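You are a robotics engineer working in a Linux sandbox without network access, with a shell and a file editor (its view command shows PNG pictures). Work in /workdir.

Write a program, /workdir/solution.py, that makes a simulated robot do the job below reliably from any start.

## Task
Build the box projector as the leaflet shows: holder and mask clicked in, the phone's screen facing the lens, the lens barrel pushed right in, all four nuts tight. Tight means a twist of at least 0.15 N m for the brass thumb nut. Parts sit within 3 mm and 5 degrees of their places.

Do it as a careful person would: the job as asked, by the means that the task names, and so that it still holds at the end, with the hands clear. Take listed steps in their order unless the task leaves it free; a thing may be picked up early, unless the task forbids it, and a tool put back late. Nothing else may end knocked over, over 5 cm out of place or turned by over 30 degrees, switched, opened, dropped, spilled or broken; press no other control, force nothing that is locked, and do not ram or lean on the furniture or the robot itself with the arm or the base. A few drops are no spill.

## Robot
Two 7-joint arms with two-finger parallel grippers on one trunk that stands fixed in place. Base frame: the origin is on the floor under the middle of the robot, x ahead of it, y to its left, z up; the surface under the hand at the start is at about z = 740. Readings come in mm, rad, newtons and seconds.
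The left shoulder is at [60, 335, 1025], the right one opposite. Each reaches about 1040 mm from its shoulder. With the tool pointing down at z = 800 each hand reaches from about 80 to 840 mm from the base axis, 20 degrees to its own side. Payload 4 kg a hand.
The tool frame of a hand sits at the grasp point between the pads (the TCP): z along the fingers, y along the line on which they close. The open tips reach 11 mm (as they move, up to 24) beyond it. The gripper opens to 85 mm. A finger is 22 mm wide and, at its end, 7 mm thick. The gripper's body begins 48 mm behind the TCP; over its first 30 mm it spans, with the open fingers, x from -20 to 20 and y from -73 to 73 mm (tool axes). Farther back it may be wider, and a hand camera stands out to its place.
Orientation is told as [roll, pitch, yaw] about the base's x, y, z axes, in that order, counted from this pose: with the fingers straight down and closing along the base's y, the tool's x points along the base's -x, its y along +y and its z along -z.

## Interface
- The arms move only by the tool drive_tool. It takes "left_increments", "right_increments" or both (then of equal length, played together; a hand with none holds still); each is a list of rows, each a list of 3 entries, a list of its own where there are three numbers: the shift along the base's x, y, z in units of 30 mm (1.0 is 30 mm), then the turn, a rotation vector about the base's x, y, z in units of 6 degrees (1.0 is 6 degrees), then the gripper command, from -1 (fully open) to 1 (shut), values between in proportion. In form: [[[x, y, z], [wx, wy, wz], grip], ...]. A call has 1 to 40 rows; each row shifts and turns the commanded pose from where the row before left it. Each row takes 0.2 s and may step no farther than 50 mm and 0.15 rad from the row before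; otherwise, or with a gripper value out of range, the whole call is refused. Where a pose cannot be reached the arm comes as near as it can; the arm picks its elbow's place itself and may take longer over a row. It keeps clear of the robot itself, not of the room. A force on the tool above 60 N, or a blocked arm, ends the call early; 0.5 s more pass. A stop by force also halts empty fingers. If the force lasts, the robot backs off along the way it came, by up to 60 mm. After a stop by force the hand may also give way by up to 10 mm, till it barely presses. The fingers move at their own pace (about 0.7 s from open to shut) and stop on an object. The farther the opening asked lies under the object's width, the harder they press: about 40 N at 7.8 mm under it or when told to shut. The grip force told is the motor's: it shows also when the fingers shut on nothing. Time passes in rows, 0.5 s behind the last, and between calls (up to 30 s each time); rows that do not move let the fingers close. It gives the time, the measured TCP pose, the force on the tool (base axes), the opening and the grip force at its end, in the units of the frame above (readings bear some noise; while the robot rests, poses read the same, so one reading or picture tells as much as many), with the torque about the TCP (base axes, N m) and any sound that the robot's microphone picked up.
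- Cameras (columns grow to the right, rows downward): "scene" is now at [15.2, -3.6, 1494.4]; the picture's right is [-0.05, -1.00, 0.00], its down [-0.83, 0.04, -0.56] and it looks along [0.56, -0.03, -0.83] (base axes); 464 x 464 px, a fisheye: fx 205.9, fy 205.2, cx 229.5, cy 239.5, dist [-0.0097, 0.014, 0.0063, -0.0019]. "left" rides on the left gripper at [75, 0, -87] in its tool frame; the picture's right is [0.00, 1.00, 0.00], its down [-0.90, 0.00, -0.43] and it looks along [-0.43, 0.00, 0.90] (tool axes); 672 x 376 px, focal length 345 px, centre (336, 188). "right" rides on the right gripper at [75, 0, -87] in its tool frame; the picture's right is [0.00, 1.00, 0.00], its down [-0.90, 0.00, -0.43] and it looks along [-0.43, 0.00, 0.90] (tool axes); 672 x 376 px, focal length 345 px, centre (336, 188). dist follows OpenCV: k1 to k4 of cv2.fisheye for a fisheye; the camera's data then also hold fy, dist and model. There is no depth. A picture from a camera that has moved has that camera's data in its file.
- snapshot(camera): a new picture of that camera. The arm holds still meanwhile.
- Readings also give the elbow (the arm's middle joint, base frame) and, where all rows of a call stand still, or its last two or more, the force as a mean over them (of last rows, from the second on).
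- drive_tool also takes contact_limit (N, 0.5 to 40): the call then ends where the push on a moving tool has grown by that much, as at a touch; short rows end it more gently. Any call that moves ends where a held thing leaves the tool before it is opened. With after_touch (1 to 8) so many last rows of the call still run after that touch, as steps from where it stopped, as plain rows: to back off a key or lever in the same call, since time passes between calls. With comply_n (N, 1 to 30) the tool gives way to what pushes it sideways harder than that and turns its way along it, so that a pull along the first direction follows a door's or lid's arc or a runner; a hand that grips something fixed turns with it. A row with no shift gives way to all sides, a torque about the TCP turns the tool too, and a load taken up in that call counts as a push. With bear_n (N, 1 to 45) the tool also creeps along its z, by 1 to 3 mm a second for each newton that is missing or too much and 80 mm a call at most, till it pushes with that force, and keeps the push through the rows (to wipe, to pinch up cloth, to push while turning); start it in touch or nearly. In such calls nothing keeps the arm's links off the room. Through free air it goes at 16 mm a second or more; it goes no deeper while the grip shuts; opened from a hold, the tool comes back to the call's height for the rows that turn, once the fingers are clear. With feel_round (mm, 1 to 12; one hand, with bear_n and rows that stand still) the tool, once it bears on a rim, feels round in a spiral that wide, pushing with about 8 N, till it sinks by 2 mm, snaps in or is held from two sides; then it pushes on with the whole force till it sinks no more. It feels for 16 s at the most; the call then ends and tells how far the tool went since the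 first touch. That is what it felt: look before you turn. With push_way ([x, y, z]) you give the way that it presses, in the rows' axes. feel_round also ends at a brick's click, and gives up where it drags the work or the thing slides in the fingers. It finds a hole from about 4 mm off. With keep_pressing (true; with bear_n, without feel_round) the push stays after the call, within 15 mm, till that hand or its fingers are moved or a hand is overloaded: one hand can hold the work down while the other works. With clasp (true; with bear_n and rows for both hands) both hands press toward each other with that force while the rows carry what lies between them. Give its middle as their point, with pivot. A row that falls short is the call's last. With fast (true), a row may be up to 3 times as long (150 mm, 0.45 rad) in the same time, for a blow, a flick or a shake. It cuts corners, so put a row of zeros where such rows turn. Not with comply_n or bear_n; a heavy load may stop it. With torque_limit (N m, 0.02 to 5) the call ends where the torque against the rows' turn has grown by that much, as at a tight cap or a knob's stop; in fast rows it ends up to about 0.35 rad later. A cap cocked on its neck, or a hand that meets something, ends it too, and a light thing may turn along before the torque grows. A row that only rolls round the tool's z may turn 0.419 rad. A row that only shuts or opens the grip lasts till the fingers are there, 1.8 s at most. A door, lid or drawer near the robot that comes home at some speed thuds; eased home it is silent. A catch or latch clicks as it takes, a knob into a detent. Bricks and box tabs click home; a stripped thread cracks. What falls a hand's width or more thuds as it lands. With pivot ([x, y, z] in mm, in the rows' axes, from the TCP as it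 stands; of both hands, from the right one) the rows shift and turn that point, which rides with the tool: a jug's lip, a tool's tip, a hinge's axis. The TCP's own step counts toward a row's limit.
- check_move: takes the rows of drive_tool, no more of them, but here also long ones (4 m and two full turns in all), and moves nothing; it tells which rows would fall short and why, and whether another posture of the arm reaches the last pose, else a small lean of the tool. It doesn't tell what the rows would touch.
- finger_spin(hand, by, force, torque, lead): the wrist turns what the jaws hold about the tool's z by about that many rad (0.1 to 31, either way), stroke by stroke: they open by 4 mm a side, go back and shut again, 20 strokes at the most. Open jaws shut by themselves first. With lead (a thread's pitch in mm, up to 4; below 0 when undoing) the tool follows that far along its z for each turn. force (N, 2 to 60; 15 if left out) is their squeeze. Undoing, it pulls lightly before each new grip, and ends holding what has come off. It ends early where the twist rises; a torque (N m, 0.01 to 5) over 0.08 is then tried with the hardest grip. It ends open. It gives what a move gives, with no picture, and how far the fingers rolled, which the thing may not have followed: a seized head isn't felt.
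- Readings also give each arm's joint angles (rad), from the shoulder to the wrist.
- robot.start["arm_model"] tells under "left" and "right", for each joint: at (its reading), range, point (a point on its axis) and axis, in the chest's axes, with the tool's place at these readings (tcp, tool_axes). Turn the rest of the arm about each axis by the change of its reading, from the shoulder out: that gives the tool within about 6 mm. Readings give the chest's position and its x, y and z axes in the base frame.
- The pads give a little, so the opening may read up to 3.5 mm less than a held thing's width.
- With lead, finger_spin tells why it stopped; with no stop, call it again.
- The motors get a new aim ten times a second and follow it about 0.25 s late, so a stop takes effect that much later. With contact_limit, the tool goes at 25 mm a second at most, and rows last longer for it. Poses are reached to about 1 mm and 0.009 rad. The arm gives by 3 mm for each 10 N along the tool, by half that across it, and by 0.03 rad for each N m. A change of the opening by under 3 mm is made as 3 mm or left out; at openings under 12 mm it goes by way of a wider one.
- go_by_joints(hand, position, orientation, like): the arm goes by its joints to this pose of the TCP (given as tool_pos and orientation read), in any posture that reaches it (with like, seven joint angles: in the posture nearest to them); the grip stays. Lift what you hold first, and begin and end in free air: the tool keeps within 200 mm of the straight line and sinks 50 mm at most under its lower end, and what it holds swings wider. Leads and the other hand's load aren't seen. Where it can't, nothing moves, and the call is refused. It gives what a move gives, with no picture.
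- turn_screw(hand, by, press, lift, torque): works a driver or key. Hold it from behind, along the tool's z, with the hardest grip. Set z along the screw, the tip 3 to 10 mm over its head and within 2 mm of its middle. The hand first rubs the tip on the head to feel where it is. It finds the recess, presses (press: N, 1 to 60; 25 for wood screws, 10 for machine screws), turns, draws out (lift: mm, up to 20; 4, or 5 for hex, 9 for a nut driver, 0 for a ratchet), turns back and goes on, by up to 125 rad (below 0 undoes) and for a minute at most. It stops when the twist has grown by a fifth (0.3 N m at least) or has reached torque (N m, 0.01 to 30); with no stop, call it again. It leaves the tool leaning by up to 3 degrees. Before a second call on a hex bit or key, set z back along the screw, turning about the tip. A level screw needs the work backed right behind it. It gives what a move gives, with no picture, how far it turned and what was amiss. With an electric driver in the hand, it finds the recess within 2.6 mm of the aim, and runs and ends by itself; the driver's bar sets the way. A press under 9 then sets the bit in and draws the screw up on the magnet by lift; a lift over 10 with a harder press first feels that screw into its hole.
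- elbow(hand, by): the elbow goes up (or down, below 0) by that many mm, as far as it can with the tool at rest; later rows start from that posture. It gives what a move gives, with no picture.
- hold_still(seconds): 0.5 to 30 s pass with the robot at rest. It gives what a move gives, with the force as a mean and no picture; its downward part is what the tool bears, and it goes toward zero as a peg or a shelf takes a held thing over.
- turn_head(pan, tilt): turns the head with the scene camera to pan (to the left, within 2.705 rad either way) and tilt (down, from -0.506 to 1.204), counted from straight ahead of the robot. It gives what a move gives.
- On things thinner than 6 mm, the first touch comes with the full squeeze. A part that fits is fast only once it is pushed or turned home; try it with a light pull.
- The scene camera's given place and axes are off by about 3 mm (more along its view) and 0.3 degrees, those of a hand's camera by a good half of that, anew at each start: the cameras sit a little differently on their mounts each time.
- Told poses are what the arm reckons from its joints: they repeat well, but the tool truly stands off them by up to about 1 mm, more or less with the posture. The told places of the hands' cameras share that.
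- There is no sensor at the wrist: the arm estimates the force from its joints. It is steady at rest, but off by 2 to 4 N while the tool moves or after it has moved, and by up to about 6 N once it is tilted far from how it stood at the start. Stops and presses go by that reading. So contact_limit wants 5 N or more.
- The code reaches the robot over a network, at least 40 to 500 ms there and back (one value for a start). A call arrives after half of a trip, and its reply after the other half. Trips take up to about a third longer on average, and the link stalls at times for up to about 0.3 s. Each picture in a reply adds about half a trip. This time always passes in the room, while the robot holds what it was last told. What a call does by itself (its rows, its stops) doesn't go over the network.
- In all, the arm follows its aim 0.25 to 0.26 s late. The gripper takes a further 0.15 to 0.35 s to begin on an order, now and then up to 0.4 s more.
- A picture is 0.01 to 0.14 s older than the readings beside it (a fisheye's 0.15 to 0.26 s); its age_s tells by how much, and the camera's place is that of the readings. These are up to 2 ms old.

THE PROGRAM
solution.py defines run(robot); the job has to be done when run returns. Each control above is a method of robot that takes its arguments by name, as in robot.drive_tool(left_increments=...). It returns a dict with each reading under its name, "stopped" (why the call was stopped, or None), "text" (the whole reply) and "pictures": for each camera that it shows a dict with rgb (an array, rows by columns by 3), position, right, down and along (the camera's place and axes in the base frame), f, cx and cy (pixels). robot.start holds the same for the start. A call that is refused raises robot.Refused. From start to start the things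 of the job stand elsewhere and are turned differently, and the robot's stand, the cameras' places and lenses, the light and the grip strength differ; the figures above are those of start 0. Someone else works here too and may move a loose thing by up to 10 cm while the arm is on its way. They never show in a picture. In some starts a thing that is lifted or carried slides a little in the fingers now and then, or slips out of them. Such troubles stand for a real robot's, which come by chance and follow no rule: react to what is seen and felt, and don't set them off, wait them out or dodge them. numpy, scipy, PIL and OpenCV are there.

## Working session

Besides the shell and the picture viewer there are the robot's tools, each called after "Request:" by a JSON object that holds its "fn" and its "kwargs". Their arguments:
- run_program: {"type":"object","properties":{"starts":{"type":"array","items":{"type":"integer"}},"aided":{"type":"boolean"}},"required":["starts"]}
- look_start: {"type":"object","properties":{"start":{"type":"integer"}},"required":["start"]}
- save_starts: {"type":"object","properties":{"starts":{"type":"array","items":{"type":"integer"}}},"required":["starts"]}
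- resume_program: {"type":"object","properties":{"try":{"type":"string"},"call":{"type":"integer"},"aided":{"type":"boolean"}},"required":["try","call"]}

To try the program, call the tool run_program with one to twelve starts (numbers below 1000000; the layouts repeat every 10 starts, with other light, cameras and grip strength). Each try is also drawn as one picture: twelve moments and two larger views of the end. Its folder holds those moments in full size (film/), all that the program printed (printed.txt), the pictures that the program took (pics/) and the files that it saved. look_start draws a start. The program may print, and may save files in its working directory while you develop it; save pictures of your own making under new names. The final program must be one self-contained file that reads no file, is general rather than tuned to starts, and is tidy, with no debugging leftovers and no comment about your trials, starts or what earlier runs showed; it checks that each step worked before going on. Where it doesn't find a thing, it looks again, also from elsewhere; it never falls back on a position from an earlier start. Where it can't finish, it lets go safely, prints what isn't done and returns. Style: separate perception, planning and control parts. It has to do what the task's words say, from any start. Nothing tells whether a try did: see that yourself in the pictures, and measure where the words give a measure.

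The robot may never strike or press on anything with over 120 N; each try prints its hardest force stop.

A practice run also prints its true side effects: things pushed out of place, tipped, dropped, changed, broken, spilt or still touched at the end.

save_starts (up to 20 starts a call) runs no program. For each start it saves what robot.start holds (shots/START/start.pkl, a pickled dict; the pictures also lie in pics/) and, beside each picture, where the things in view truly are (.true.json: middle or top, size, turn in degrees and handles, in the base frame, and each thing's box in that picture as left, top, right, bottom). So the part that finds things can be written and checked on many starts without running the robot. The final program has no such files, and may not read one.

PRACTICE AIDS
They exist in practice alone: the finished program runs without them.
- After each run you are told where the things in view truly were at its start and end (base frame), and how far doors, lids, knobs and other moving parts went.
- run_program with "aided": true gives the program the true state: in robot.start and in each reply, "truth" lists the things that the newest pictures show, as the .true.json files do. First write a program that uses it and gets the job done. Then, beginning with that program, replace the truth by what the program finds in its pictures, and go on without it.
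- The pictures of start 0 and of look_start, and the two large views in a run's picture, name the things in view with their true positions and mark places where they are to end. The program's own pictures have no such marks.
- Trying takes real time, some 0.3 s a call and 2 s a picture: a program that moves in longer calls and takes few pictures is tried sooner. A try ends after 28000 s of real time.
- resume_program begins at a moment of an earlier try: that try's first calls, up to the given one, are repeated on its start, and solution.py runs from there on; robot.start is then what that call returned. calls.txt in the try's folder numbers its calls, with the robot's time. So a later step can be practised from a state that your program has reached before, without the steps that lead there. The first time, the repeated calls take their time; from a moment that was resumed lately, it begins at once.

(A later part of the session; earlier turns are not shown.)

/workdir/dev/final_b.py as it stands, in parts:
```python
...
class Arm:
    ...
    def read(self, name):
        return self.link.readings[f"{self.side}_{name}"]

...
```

```bash
cd /workdir/dev; cat > unused.py <<'E'
import ast,re,collections
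s=open('/workdir/solution.py').read()
t=ast.parse(s)
names=collections.Counter(re.findall(r'[A-Za-z_][A-Za-z_0-9]*',s))
for n in ast.walk(t):
    if isinstance(n,(ast.FunctionDef,ast.ClassDef)) and names[n.name]<2: print('unused def',n.name,n.lineno)
    if isinstance(n,ast.Assign):
        for tg in n.targets:
            for m in ast.walk(tg):
                if isinstance(m,ast.Name) and names[m.id]<2: print('unused var',m.id,n.lineno)
                if isinstance(m,ast.Attribute) and names[m.attr]<2: print('unused attr',m.attr,n.lineno)
for f in ast.walk(t):
    if isinstance(f,ast.FunctionDef):
        st=collections.Counter();ld=collections.Counter()
        for m in ast.walk(f):
            if isinstance(m,ast.Name): (st if isinstance(m.ctx,ast.Store) else ld)[m.id]+=1
        for k in st:
            if k not in ld and k!='_': print('local unused',f.name,k,f.lineno)
        for a in f.args.args:
            if a.arg not in ld and a.arg not in('self','cls'): print('arg unused',f.name,a.arg,f.lineno)
import builtins
defined=set(dir(builtins))
for n in ast.walk(t):
    if isinstance(n,(ast.FunctionDef,ast.ClassDef)): defined.add(n.name)
    if isinstance(n,ast.Name) and isinstance(n.ctx,ast.Store): defined.add(n.id)
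    if isinstance(n,ast.arg): defined.add(n.arg)
    if isinstance(n,ast.alias): defined.add((n.asname or n.name).split('.')[0])
    if isinstance(n,ast.ExceptHandler) and n.name: defined.add(n.name)
for n in ast.walk(t):
    if isinstance(n,ast.Name) and n.id not in defined: print('undefined',n.id,n.lineno)
E
python unused.py; diff final_a.py final_b.py | head -120
```

```text
unused def run 2394
local unused search score 768
896a897,906
> def find_moved(shape, pose, views, screens):
>     """The pose of a shape if it clearly no longer is where it was, but close by; else None."""
>     there = refine(shape, pose, views, np.full(6, 1.0), screens, spans=(3, 2, 2))
>     if there.count < 60 or there.quality > 0.45:
>         return None
>     fit = locate(shape, pose, views, (4, 4, 4, 2, 2, 2), screens, reach=24, swing=range(-8, 9))
>     fit = refine(shape, fit.pose, views, (4, 4, 4, 2, 2, 2), screens)
>     return fit.pose if fit.quality > max(0.5, there.quality + 0.2) else None
> 
> 
1208a1219,1222
>     def room_to_screw(self, angles):
>         """How much farther the last joint can turn clockwise about the tool's z."""
>         return self.limits[6, 1] - angles[6] if self.axes[6] @ self.tool[:3, 2] > 0 else angles[6] - self.limits[6, 0]
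> 
1709c1723,1724
<         """Screws on with the fingers. True if the nut withstood the torque, or most of it."""
---
>         """Screws on with the fingers. True if the nut withstood the torque, or most of it.
>         A wrist that is left at its end is turned back, since the tool strays from there."""
1716a1732,1733
>         if self.joints.room_to_screw(self.angles) < 0.08:
>             self.move(turned(self.tool, turn(Z, 90)))
1902a1920,1935
>     def follow_box(self, arm):
>         """If the closed box has been pulled out of its corner blocks, all is counted from where it stands now."""
>         lid, other = next(part for part in self.parts if part.kind is LID), self.other(arm)
>         views = [arm.look(), other.look()]
>         views[0].blocked.append(Solid(other.hand.boxes, other.tool))
>         views[1].blocked.append(Solid(arm.hand.boxes, arm.tool))
>         pose = find_moved(LID.shape, lid.pose, views, [part.solid for part in self.parts if part.kind is NUT])
>         if pose is not None:
>             change = pose @ inverse(lid.pose)
>             for joints in (arm.joints, other.joints):
>                 joints.frame = joints.frame @ change
>             self.fixtures[1:] = [Solid(solid.boxes, inverse(change) @ solid.pose) for solid in self.fixtures[1:]]
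>             for part in self.parts:
>                 if not part.seated and seat_holding(part.kind, part.pose) is None:
>                     part.pose = inverse(change) @ part.pose
> 
1980c2013
<     TORQUE = 0.25
---
>     TORQUES = 0.25, 0.2
2177c2210
<         """Spins a nut until it is seen to be down and has withstood the torque twice."""
---
>         """Spins a nut until it is seen to be down and has withstood the torque, then tests it with a little less."""
2181c2214
<             tight = arm.spin(self.TORQUE)
---
>             tight = arm.spin(self.TORQUES[proofs])
2190c2223
<             if proofs == 2:
---
>             if proofs == len(self.TORQUES):
2323a2357,2358
>         if handling.kind is NUT:
>             self.workplace.follow_box(arm)
```

```bash
sed -n 620,1200p /workdir/solution.py
```

```text
    def rays(self, pixels):
        flat = (np.asarray(pixels, float) - self.centre) / self.focal
        return np.concatenate([flat, np.ones_like(flat[..., :1])], -1) @ self.camera[:3, :3].T

    def on_level(self, pixels, height):
        rays = self.rays(pixels)
        return self.eye + rays * (height - self.eye[2]) / np.minimum(rays[..., 2:], -0.05)

    def inside(self, pixels, border=4):
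        return ((pixels > border) & (pixels < self.size - 1 - border)).all(-1)

    def shows(self, points, screens=()):
        seen = self.inside(self.project(points))
        for solid in (Solid(finger_boxes(round(self.opening)), self.tool), *self.blocked, *screens):
            if seen.any():
                seen[seen] = ~solid.hides(points[seen], self.eye, -1.0)
        return seen

    def at(self, image, points):
        pixels = np.clip(np.round(self.project(points)).astype(int), 0, self.size - 1)
        return image[pixels[..., 1], pixels[..., 0]]

    def sample(self, image, pixels):
        pixels = pixels.astype(np.float32)
        return cv2.remap(image, pixels[..., 0], pixels[..., 1], cv2.INTER_CUBIC, borderMode=cv2.BORDER_REPLICATE)


def camera_axes(picture):
    return Rotation.from_matrix(np.column_stack([picture["right"], picture["down"], picture["along"]])).as_matrix()


def visible_edges(shape, pose, view, screens=()):
    """The shape's edge points in the view: in its own frame, in the picture, and their normals there."""
    edges = shape.edges_from(apply(inverse(pose), view.eye))
    points = apply(pose, edges[:, :3])
    seen = view.shows(points, screens)
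    seen[seen] = ~Solid(shape.boxes, pose).hides(points[seen], view.eye)
    edges, points = edges[seen], points[seen]
    pixels = view.project(points)
    along = view.project(points + edges[:, 3:6] @ pose[:3, :3].T) - pixels
    return edges, pixels, unit(along)[:, ::-1] * (1, -1)


def find_edges(view, pixels, normals, polarity, span):
    """How far along its normal the best edge lies from each pixel, and how strong it is."""
    steps = np.arange(-span - 1, span + 1.01, 0.5)
    line = pixels[:, None] + steps[:, None] * normals[:, None]
    beside = normals[:, None, ::-1] * (1, -1)
    profile = sum(view.sample(view.smooth, line + k * beside) for k in (-1, 0, 1)) / 3
    slope = profile[:, 2:] - profile[:, :-2]
    steps = steps[1:-1]
    strength = np.linalg.norm(slope, axis=2)
    peak = (strength[:, 1:-1] >= strength[:, :-2]) & (strength[:, 1:-1] > strength[:, 2:])
    peak &= slope[:, 1:-1].sum(2) * polarity[:, None] >= 0
    merit = peak * np.sqrt(strength[:, 1:-1]) * np.exp(-0.5 * (steps[1:-1] / span) ** 2)
    best = merit.argmax(1) + 1
    rows = np.arange(len(pixels))
    left, top, right = (strength[rows, best + k] for k in (-1, 0, 1))
    fine = np.clip((left - right) / np.minimum(2 * (left - 2 * top + right), -1e-6), -0.5, 0.5)
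    return steps[best] + 0.5 * fine, top * (merit.max(1) > 0)


@dataclass
class Match:
    """Edge points of a model and the lines in a picture that they should lie on."""
    view: View
    points: np.ndarray
    targets: np.ndarray
    normals: np.ndarray
    weights: np.ndarray

    def errors(self, pose, camera=None):
        return ((self.view.project(apply(pose, self.points), camera) - self.targets) * self.normals).sum(1)


def match_edges(shape, pose, view, span, screens=()):
    edges, pixels, normals = visible_edges(shape, pose, view, screens)
    if len(edges) == 0:
        return Match(view, edges[:, :3], pixels, normals, np.zeros(0))
    offset, strength = find_edges(view, pixels, normals, edges[:, 6], span)
    weights = np.clip((strength - 3.0) / 8.0, 0, 1)
    return Match(view, edges[:, :3], pixels + offset[:, None] * normals, normals, weights)


def solve(errors, weights, spread, start, scale, worth_at_most=60):
    """Robust least squares with a zero-mean prior. Returns the values and their covariance."""
    values = start.copy()
    base = errors(values)
    jacobian = np.column_stack([(errors(values + 0.01 * e) - base) / 0.01 for e in np.eye(len(values))])
    prior = np.diag(1 / np.asarray(spread, float) ** 2)
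    worth = weights / (0.3 ** 2 * max(1.0, weights.sum() / worth_at_most))
    for _ in range(5):
        now = base + jacobian @ (values - start)
        weighted = jacobian.T * (worth / (1 + (now / scale) ** 2) ** 2)
        normal = weighted @ jacobian + prior
        values = values - np.linalg.solve(normal, weighted @ now + prior @ values)
    return values, np.linalg.inv(normal)


@dataclass
class Fit:
    pose: np.ndarray
    quality: float
    count: int
    doubt: np.ndarray


def refine(shape, pose, views, spread, screens=(), axes=np.eye(3), spans=(5, 4, 3, 2, 2), start=None):
    """Fits the shape's edges to the pictures. spread: how far it may shift and turn along the axes."""
    change = np.zeros(6)
    if start is not None:
        change = (difference(start, pose).reshape(2, 3) @ axes).ravel()
    for span in spans:
        matches = [match_edges(shape, nudged(pose, change, axes), view, span, screens) for view in views]
        weights = np.concatenate([m.weights for m in matches])
        if weights.sum() < 6:
            return Fit(pose, 0.0, len(weights), np.asarray(spread, float))

        def errors(values):
            moved = nudged(pose, values, axes)
            return np.concatenate([m.errors(moved) for m in matches])

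        change, covariance = solve(errors, weights, spread, change, 0.5 * span)
    quality = float(np.mean(weights * (np.abs(errors(change)) < 0.9)))
    return Fit(nudged(pose, change, axes), quality, len(weights), np.sqrt(np.diag(covariance)))


def calibrate(views):
    """From views of the base plate: the camera's true mount, and the plate's pose in the views' frame."""
    fits = [refine(BASE, np.eye(4), [view], (6, 6, 6, 0.3, 0.3, 1), spans=(9, 6, 4, 3, 2, 2)) for view in views]
    matches = [match_edges(BASE, fit.pose, view, 2) for fit, view in zip(fits, views) if fit.quality > 0.5]
    if len(matches) < 3:
        raise Trouble("the base plate is not seen well enough")
    mount = views[0].mount

    def errors(values):
        camera, plate = mount @ nudged(np.eye(4), values[:6]), nudged(np.eye(4), values[6:12])
        return np.concatenate([m.errors(shifted(plate, shift), m.view.tool @ camera)
                               for m, shift in zip(matches, values[12:].reshape(-1, 3))])

    spread = np.r_[1.5, 1.5, 2, 0.2, 0.2, 0.2, 9, 9, 9, 0.03, 0.03, 2, np.full(3 * len(matches), 0.35)]
    weights = np.concatenate([m.weights for m in matches])
    values = np.zeros(len(spread))
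    for scale in (20, 3, 1):
        values, _ = solve(errors, weights, spread, values, scale, 400)
    return mount @ nudged(np.eye(4), values[:6]), nudged(np.eye(4), values[6:12])


def search(shape, poses, views, ways, reach, screens=(), step=1.0, count=3):
    """Slides each pose along two ways, and returns those that fit the edges best, the best first."""
    steps = [np.arange(-(r // step), r // step + 1) * step for r in np.broadcast_to(reach, 2)]
    scores = np.zeros((len(poses), *map(len, steps)), np.float32)
    sketch = np.vstack([apply(pose, shape.edges[::12, :3]) for pose in poses[::1 + len(poses) // 8]])
    views = [view for view in views if view.shows(sketch).any()]
    nearby = [[solid for solid in screens if solid.hides(sketch, view.eye, -3.0).any()] for view in views]
    for score, pose in zip(scores, poses):
        total = 10
        for view, solids in zip(views, nearby):
            edges, pixels, normals = visible_edges(shape, pose, view, solids)
            thin = slice(None, None, 1 + len(edges) // 250)
            points, pixels, normals = apply(pose, edges[thin, :3]), pixels[thin], normals[thin]
            moves = [((view.project(points + way) - pixels)[:, None] * s[:, None]).astype(np.float32) for way, s in zip(ways, steps)]
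            places = (pixels.astype(np.float32) + 0.5)[:, None, None] + moves[0][:, :, None] + moves[1][:, None]
            places = np.clip(places.astype(int), 0, view.size - 1)
            bins = np.round(np.arctan2(normals[:, 1], normals[:, 0]) * 12 / np.pi).astype(int) % 12
            score += view.edge_maps[0][bins[:, None, None], places[..., 1], places[..., 0]].sum(0)
            total += len(points)
        score /= 255 * total
    peaks = np.argwhere(scores == ndimage.maximum_filter(scores, (3, 5, 5)))
    peaks = peaks[np.argsort(-scores[tuple(peaks.T)])[:count]]
    return [shifted(poses[k], steps[0][i] * ways[0] + steps[1][j] * ways[1]) for k, i, j in peaks]


def locate(shape, pose, views, spread, screens=(), axes=np.eye(3), reach=12.0, swing=(0,)):
    """Finds a shape near its pose: first shifted along the first two axes and swung about the third, then finely."""
    poses = [turned(pose, turn(axes[:, 2], angle)) for angle in swing]
    starts = [pose, *search(shape, poses, views, axes.T[:2], reach, screens)]
    fits = [refine(shape, start, views, spread, screens, axes, (3, 3, 2, 2)) for start in starts]
    return max(fits, key=lambda fit: fit.quality - min(0.012 * sum(apart(fit.pose, pose)), 0.1))


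def colour_share(shape, pose, views, screens=()):
    """How much of the shape's painted surface that is in view has the right colour."""
    right = total = 0.0
    for view, (colour, patches) in itertools.product(views, shape.paint.items()):
        points = apply(pose, patches[:, :3])
        facing = (patches[:, 3:] @ pose[:3, :3].T * unit(view.eye - points)).sum(1)
        points, facing = points[facing > 0.1], facing[facing > 0.1]
        facing = facing * (view.shows(points, screens) & ~Solid(shape.boxes, pose).hides(points, view.eye))
        right += facing @ view.at(view.colours[colour], points)
        total += facing.sum()
    return (right + 1) / (total + 2)


def wood_colour(views):
    """The colour of the bare base plate."""
    points = faces([box((-45, 0), 110, (-1, 0))])[:, :3]
    return np.median(np.vstack([view.at(view.rgb, points[view.shows(points)]) for view in views]), axis=0)


def find_base(view, height):
    """The pose of the base plate, whose top is at about that height, or None. It is known by its red arrow."""
    _, _, stats, centres = cv2.connectedComponentsWithStats(view.colours["red"].astype(np.uint8))
    best = Fit(None, 0.45, 0, None)
    for pixels, centre in zip(stats[1:, cv2.CC_STAT_AREA], centres[1:]):
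        arrow = view.on_level(centre, height)
        if 150 < pixels * (np.linalg.norm(arrow - view.eye) / view.focal) ** 2 < 800:
            poses = [pose_of(arrow, turn(Z, yaw)) @ pose_of((-60, 0, 0)) for yaw in range(0, 360, 2)]
            for start in search(BASE, poses, [view], (X, Y), 6, step=1.5):
                fit = refine(BASE, start, [view], (8, 8, 8, 0.3, 0.3, 2), spans=(7, 5, 3, 2, 2))
                if fit.quality > best.quality and fit.count > 150:
                    best = fit
    return best.pose


def sunk(corners):
    """How far the lowest of the corners lies under the floor."""
    return (floor_at(corners) - corners[..., 2]).max(-1)


def judged(kind, fit, views, screens):
    """The fit with its quality lowered where the colours are wrong, little of the part is seen, or it cannot lie so."""
    share = colour_share(kind.shape, fit.pose, views, screens)
    possible = 1 if seat_holding(kind, fit.pose) else np.clip(1.2 - sunk(apply(fit.pose, kind.shape.corners)) / 10, 0.75, 1)
    return dataclasses.replace(fit, quality=fit.quality * min(share / 0.7, 1) * min(fit.count / 50, 1) * possible)


def laid_flat(shape, pose):
    """The pose without its lean, on the floor."""
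    upmost = np.abs(pose[2, :3]).argmax()
    axes = Rotation.align_vectors([Z], [pose[:3, upmost] * np.sign(pose[2, upmost])])[0].as_matrix() @ pose[:3, :3]
    return pose_of((*pose[:2, 3], floor_at(pose[:3, 3]) - (shape.corners @ axes[2]).min()), axes)


def keep_level(kind, pose, views, screens):
    """The fit of a part that keeps the height and lean of the pose, or stands in its rack."""
    if kind.racked(pose):
        return judged(kind, refine(kind.shape, pose, views, (2, 0.1, 0.1, 0.05, 0.7, 0.7), screens, pose[:3, :3]), views, screens)
    return judged(kind, refine(kind.shape, pose, views, (3, 3, 0.4, 0.3, 0.3, 5), screens, spans=(4, 3, 2, 2)), views, screens)


def settle(kind, pose, views, screens):
    """The fit of a part near the pose. It is taken to lie flat unless the pictures speak against it."""
    free = judged(kind, refine(kind.shape, pose, views, (3, 3, 3, 6, 6, 6), screens, spans=(4, 3, 2, 2)), views, screens)
    fits = [dataclasses.replace(free, quality=0.88 * free.quality)]
    level = laid_flat(kind.shape, free.pose)
    if apart(level, free.pose)[0] < 5 and apart(level, free.pose)[1] < 15:
        fits.append(keep_level(kind, level, views, screens))
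    return max(fits, key=lambda fit: fit.quality)


def swing_step(shape, axis):
    """The turn about an axis of the part that moves its outline by a few millimetres."""
    return min(math.degrees(3.5 / np.linalg.norm(np.cross(shape.corners, axis), axis=1).max()), 8)


def find_again(kind, pose, views, screens):
    """The best fit of a part that may lie a little beside its known pose."""
    fits = [keep_level(kind, pose, views, screens)]
    if fits[0].quality < 0.7 and not kind.racked(pose):
        swings = (0,) if apart(kind.nearest_alike(turned(pose, turn(Z, 30)), pose), pose)[1] < 10 else range(-3, 4)
        poses = [turned(pose, turn(Z, k * swing_step(kind.shape, pose[2, :3]))) for k in swings]
        fits += [keep_level(kind, start, views, screens) for start in search(kind.shape, poses, views, (X, Y), 12, screens)]
    return max(fits, key=lambda fit: fit.quality + 0.05 * (fit is fits[0]))


def find_seated(kind, pose, views, screens):
    """The fit of a part that should sit at the pose. It is taken to do so unless its edges are clearly seen elsewhere."""
    firm = refine(kind.shape, pose, views, np.full(6, 0.4), screens, spans=(3, 2, 2))
    free = locate(kind.shape, pose, views, np.full(6, 2.0), screens, reach=6)
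    moves = [0.0]
    for view in views:
        edges, pixels, normals = visible_edges(kind.shape, firm.pose, view, screens)
        moves += list(np.abs(((view.project(apply(free.pose, edges[:, :3])) - pixels) * normals).sum(1)))
    return free if free.quality > firm.quality + 0.12 and np.percentile(moves, 85) > 1.5 else firm


def find_moved(shape, pose, views, screens):
    """The pose of a shape if it clearly no longer is where it was, but close by; else None."""
    there = refine(shape, pose, views, np.full(6, 1.0), screens, spans=(3, 2, 2))
    if there.count < 60 or there.quality > 0.45:
        return None
    fit = locate(shape, pose, views, (4, 4, 4, 2, 2, 2), screens, reach=24, swing=range(-8, 9))
    fit = refine(shape, fit.pose, views, (4, 4, 4, 2, 2, 2), screens)
    return fit.pose if fit.quality > max(0.5, there.quality + 0.2) else None


def between_pads(hold, planned):
    """The hold without those changes from the planned one that flat pads do not allow."""
< truncated lines 290-320 >
..., screens).quality + 0.06, 0, None)
    for rival in lookalikes(kind, pose)[1:]:
        found = judged(kind, locate_in_hand(kind.shape, rival, fingers.pose, views, screens, 8, 0), views, screens)
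        if found.quality > best.quality and fingers.gap(Solid(kind.shape.boxes, found.pose), np.eye(4)[None]) > -3:
            best = found
    return best.pose


class Aspects:
    """What a shape shows toward each of many directions: some points of its edges and of its paint, and how much of each."""

    DIRECTIONS, EDGES, PATCHES = 300, 40, 24

    def __init__(self, shape):
        height = 1 - (2 * np.arange(self.DIRECTIONS) + 1) / self.DIRECTIONS
        angle = np.arange(self.DIRECTIONS) * np.pi * (3 - math.sqrt(5))
        self.directions = np.c_[np.sqrt(1 - height ** 2) * np.cos(angle), np.sqrt(1 - height ** 2) * np.sin(angle), height]
        solid = Solid(shape.boxes, np.eye(4))
        patches = np.vstack([np.c_[points, np.full(len(points), k)] for k, points in enumerate(shape.paint.values())])
        points, paints, amounts = [], [], []
        for direction in self.directions:
            eye = 350 * direction
            edges = shape.edges_from(eye)
            lengths = np.linalg.norm(np.cross(edges[:, 3:6], direction), axis=1) * ~solid.hides(edges[:, :3], eye)
            areas = np.maximum(patches[:, 3:6] @ direction, 0) * ~solid.hides(patches[:, :3], eye)
            edges, painted = edges[self.draw(lengths, self.EDGES)], patches[self.draw(areas, self.PATCHES)]
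            points.append(np.vstack([edges[:, :3], painted[:, :3], edges[:, :3] + edges[:, 3:6]]))
            paints.append(painted[:, 6])
            amounts.append((lengths.sum(), areas.sum()))
        self.points, self.paints, self.amounts = np.float32(points), np.int32(paints), amounts / np.max(amounts, axis=0)

    @staticmethod
    def draw(weights, count):
        total = np.cumsum(weights)
        return np.searchsorted(total, (np.arange(count) + 0.5) / count * total[-1])


aspects_of = functools.cache(Aspects)


class Evidence:
    """What a view says for and against a part. Its colour counts only where the known things behind it lack that colour."""

    def __init__(self, view, shape, ground, things):
        self.view, self.aspects = view, aspects_of(shape)
        width, height = view.size // 4
        rays = view.rays(np.indices((width, height)).T.reshape(-1, 2) * 4 + 1.5)
        things = [Solid(finger_boxes(round(view.opening)), view.tool), *things]
        depths = np.array([solid.entries(view.eye, rays) + 6 for solid in ground] + [solid.entries(view.eye, rays, -2) for solid in things])
        self.depth = depths.min(0).reshape(height, width)
        behind = np.where(self.depth.ravel() < np.inf, depths.argmin(0), len(depths))
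        odds = []
        for colour in shape.paint:
            mask = view.colours[colour].astype(np.float32)
            usual = np.bincount(behind, mask[1::4, 1::4].ravel()) / np.maximum(np.bincount(behind), 1)
            usual = cv2.resize(np.clip(usual, 0.1, 0.85)[behind].reshape(height, width), mask.shape[::-1])
            odds.append(np.float32(mask * np.log(0.85 / usual) + (1 - mask) * np.log(0.15 / (1 - usual))) / 2)
        self.odds = [np.array(odds)]
        for _ in range(2):
            self.odds.append(np.array([cv2.pyrDown(image) for image in self.odds[-1]]))

    def pixels(self, points):
        """For points in the camera's frame: their columns and rows, and whether they are in plain sight."""
        view = self.view
        places = (np.float32(view.centre + 0.5) + np.float32(view.focal) * points[..., :2] / np.maximum(points[..., 2:], 1))
        columns, rows = (np.clip(places[..., k], 0, view.size[k] - 1).astype(np.int32) for k in (0, 1))
        inside = (columns > 0) & (rows > 0) & (columns < view.size[0] - 1) & (rows < view.size[1] - 1)
        return places, columns, rows, inside & (points[..., 2] < self.depth[rows >> 2, columns >> 2])

    def colour_at(self, points):
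        _, columns, rows, seen = self.pixels(apply(inverse(self.view.camera), points))
        return self.odds[1][:, rows >> 1, columns >> 1].max(0) * seen, seen

    def support(self, poses, coarse):
        """How much the picture, shrunk by half so many times, speaks for each of the poses."""
        aspects, support = self.aspects, np.zeros(len(poses))
        near = self.view.inside(self.view.project(poses[:, :3, 3]), -30)
        local = np.float32(inverse(self.view.camera) @ poses[near])
        axes, places = local[:, :3, :3], local[:, None, :3, 3]
        facing = ((places @ axes)[:, 0] @ aspects.directions.T).argmin(1)
        places, columns, rows, seen = self.pixels(aspects.points[facing] @ axes.swapaxes(1, 2) + places)
        edge, patch = slice(aspects.EDGES), slice(aspects.EDGES, aspects.EDGES + aspects.PATCHES)
        line = places[:, -aspects.EDGES:] - places[:, edge]
        bins = np.round(np.arctan2(-line[..., 0], line[..., 1]) * (12 / np.pi)).astype(np.int32) % 12
        edges = self.view.edge_maps[coarse][bins, rows[:, edge] >> coarse, columns[:, edge] >> coarse] / np.float32(255)
        colours = self.odds[coarse][aspects.paints[facing], rows[:, patch] >> coarse, columns[:, patch] >> coarse]
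        means = np.c_[((edges - 0.3) * seen[:, edge]).mean(1), (colours * seen[:, patch]).mean(1)]
        support[near] = (means * aspects.amounts[facing]) @ (1.5, 1.0)
        return support


def first_guesses(shape, evidence, screens, area, random):
    """Poses in all attitudes, on the floor or on top of things, most of them where the pictures show the part's colour."""
    cells = np.mgrid[area[0, 0]:area[1, 0]:6, area[0, 1]:area[1, 1]:6, 0:1].reshape(3, -1).T
    above = 1e4 * Z
    tops = np.max([above[2] * (1 - solid.entries(above, cells - above)) for solid in screens] + [floor_at(cells)], axis=0)
    weights = np.zeros(len(cells))
    for height in (5, 20, 40):
        odds, seen = np.sum([view.colour_at(cells + (tops + height)[:, None] * Z) for view in evidence], axis=0)
        weights = np.maximum(weights, (np.maximum(odds / (seen + 0.5) + 0.2, 0.03) * (seen > 0)) ** 2)
    count = int(np.clip(40 * weights.sum(), 5000, 20000))
    picks = random.choice(len(cells), count, p=(weights + 1e-9) / (weights + 1e-9).sum())
    angles = random.integers(4, size=(count, 2)) * 90.0
    angles[np.arange(count), random.integers(2, size=count)] += random.uniform(-45, 45, count) * (random.random(count) < 0.5)
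    poses = np.tile(np.eye(4), (count, 1, 1))
    poses[:, :3, :3] = Rotation.from_euler("xyz", np.c_[angles, random.uniform(0, 360, count)], degrees=True).as_matrix()
    poses[:, :2, 3] = cells[picks, :2] + random.uniform(-3, 3, (count, 2))
    poses[:, 2, 3] = np.where(random.random(count) < 0.3, tops[picks], floor_at(cells[picks])) - (poses[:, 2, :3] @ shape.corners.T).min(1)
    return poses


def best_of_each_place(poses, scores, count, each):
    """The indices of the best poses, but of no more than so many from one place."""
    kept, places = [], collections.Counter()
    for k in np.argsort(-scores)[:40 * count]:
        place = tuple(poses[k, :2, 3] // 30)
        places[place] += 1
        if places[place] <= each:
            kept.append(k)
    return kept[:count]


def jostled(shape, poses, step, random):
    """The poses after random moves that shift the shape's outline by about a step."""
    radii = [np.linalg.norm(np.cross(shape.corners, axis), axis=1).max() for axis in np.eye(3)]
    moves = random.normal(0, step, (len(poses), 6)) * (random.random((len(poses), 6)) < 0.45)
    poses = poses.copy()
    poses[:, :3, 3] += moves[:, :3]
    poses[:, :3, :3] = poses[:, :3, :3] @ Rotation.from_rotvec(moves[:, 3:] / radii).as_matrix()
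    poses[:, 2, 3] += np.maximum(sunk(shape.corners @ poses[:, :3, :3].swapaxes(1, 2) + poses[:, None, :3, 3]) - 2, 0)
    return poses


def climb(shape, poses, evidence, random):
    """Improves the poses by ever smaller random moves, and keeps ever fewer of them. Returns the good ones, the best first."""
    for coarse, step, count in ((2, 12, 240), (2, 7, 160), (1, 5, 120), (1, 3, 80), (0, 2, 50), (0, 1, 30)):
        scores = sum(view.support(poses, coarse) for view in evidence)
        kept = best_of_each_place(poses, scores, count, 2 + count // 12)
        poses, scores = poses[kept], scores[kept]
        for _ in range(5):
            tries = jostled(shape, np.repeat(poses, 8, axis=0), step, random)
            results = sum(view.support(tries, coarse) for view in evidence).reshape(-1, 8)
            better = results.max(1) > scores
            poses[better] = tries[np.arange(len(poses)) * 8 + results.argmax(1)][better]
            scores = np.maximum(scores, results.max(1))
    return [poses[k] for k in np.argsort(-scores) if scores[k] > 0.55 * scores.max()]


def best_attitude(kind, place, views, screens, random):
    """The fit of a small part, whose outline tells little, from trying it in all attitudes in the nearest views."""
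    near = sorted((view for view in views if view.shows(place[None], screens)[0]), key=lambda view: np.linalg.norm(view.eye - place))
    attitudes = (Rotation.create_group("I") * Rotation.random(random_state=random)).as_matrix()
    fits = [settle(kind, pose_of(place, axes), near[:6] or views, screens) for axes in attitudes]
    return settle(kind, max(fits, key=lambda fit: fit.quality).pose, views, screens)


def polish(kind, fit, views, screens, random):
    """Tries poses around a fit that does not convince."""
    if 0.3 < fit.quality < 0.68 and np.ptp(kind.shape.corners, axis=0).max() < 30:
        fit = max(fit, best_attitude(kind, fit.pose[:3, 3], views, screens, random), key=lambda fit: fit.quality)
    for _ in range(20):
        if not 0.3 < fit.quality < 0.7:
            break
        start = jostled(kind.shape, fit.pose[None], 5, random)[0]
        fit = max(fit, settle(kind, start, views, screens), key=lambda fit: fit.quality)
    return fit


def detect(kind, wanted, views, ground, things, area, hints, random):
    """The poses of up to so many parts of a kind, other than the known things: in racks or seats, at the hints, or anywhere in the area."""
    shape, found = kind.shape, []
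    size = np.ptp(shape.corners, axis=0).max()

    def differs(pose, others, shift, angle=360):
        gaps = (apart(kind.nearest_alike(pose, other), other) for other in others)
        return all(gap[0] > shift or gap[1] > angle for gap in gaps)

    def is_free(pose):
        rivals = [solid.pose for solid in (*things, *found) if solid.extent.max() < 0.7 * size]
        return differs(pose, rivals, 10) and all(Solid(shape.boxes, pose).gap(other, np.eye(4)[None]) > -3 for other in found)

    def candidates(screens):
        evidence = [Evidence(view, shape, ground, [*things, *found]) for view in views]
        tried, level = [], []
        for pose in climb(shape, first_guesses(shape, evidence, screens, area, random), evidence, random):
            if len(tried) < 3 + 4 * wanted and is_free(pose):
                for variant in lookalikes(kind, pose) if differs(pose, tried, 20) else [pose]:
                    flat = laid_flat(shape, variant)
                    tried += [variant] if differs(variant, tried, 4, 12) else []
                    level += [flat] if differs(flat, level, 10, 20) and not differs(flat, [variant], 15, 30) else []
        return [settle(kind, pose, views, screens) for pose in tried] + [find_again(kind, pose, views, screens) for pose in level]

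    usual = kind.racks + [shifted(seat.pose, (seat.snap + seat.thread) * seat.way) for seat in LEAFLET if seat.kind is kind]
    fits = [keep_level(kind, pose, views, ground + things) for pose in usual]
    fits += [settle(kind, variant, views, ground + things) for pose in usual + hints for variant in lookalikes(kind, pose)]
    levels = [0.62, 0.52, 0.4]
    while levels and len(found) < wanted:
        screens, best = [*ground, *things, *found], []
        fits += candidates(screens)
        for fit in sorted(fits, key=lambda fit: -fit.quality):
            if len(best) + len(found) < wanted and is_free(fit.pose) and differs(fit.pose, [other.pose for other in best], 19):
                best.append(polish(kind, fit, views, screens, random))
        fits += best
        good = [fit for fit in best if fit.quality > levels[0] and is_free(fit.pose)]
        levels = levels if good else levels[1:]
        for fit in good:
            if is_free(fit.pose):
                rise = 0 if seat_holding(kind, fit.pose) else np.clip(sunk(apply(fit.pose, shape.corners)), 0, 1.5)
                found.append(Solid(shape.boxes, shifted(fit.pose, rise * Z)))
    return [solid.pose for solid in found]


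# ======================================================================================
# Planning (in the frame of the base plate)
# ======================================================================================

SAFE_HEIGHT = 114.0
LEAST_GAP = 1.2
ARMS_APART = 110.0


class Kinematics:
    """An arm's joints. frame: the pose of the base plate as this arm reckons it; shunned: tool poses that have failed."""

    EASY = np.array([-0.4, 0.55, -1.0, 1.45, 0.45, 1.45, 0.0])
    ELBOWS = (-1.0, -0.6, -1.4, -0.2, 0.3)
    WRIST = 309.6
    LONGEST = 733.0

    def __init__(self, model, chest, tool):
        self.frame = np.eye(4)
        self.shunned = []
        self.zero, self.limits, self.tool = np.array(model["at"]), np.array(model["range"]), tool
        self.points = apply(chest, model["point"])
        self.axes = unit(np.array(model["axis"]) @ chest[:3, :3].T)
        self.twists = np.zeros((7, 4, 4))
        self.twists[:, :3, :3] = np.cross(np.eye(3), self.axes[:, None])
        self.twists[:, :3, 3] = np.cross(self.points, self.axes)

    @property
    def shoulder(self):
        return apply(inverse(self.frame), self.points[1])

    def links(self, angles):
        change = (angles - self.zero)[..., None, None]
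        turns = np.eye(4) + np.sin(change) * self.twists + (1 - np.cos(change)) * (self.twists @ self.twists)
        return np.stack(list(itertools.accumulate(turns.swapaxes(0, 1), np.matmul, initial=np.tile(inverse(self.frame), (len(angles), 1, 1)))), 1)

    def forward(self, angles):
        return self.links(np.atleast_2d(angles))[:, -1] @ self.tool

    def skeleton(self, angles):
        """Points along the upper arm and the forearm, for all the postures."""
        links = self.links(np.atleast_2d(angles))
        shoulder, elbow, wrist = (links[:, k, :3] @ np.r_[self.points[k], 1] for k in (1, 3, 5))
        return np.r_[np.linspace(shoulder, elbow, 9), np.linspace(elbow, wrist, 8)].reshape(-1, 3)

    def solve(self, poses, seeds):
        """Joint angles for the poses, with the third joint as in the seeds; NaN where there are none."""
        angles = seeds.copy()
        marks = np.array([[0, 0, 0, 1], [0, 0, -self.WRIST, 1]]).T
        wanted, free = (poses @ marks)[:, :3].swapaxes(1, 2), [0, 1, 3, 4, 5]
```

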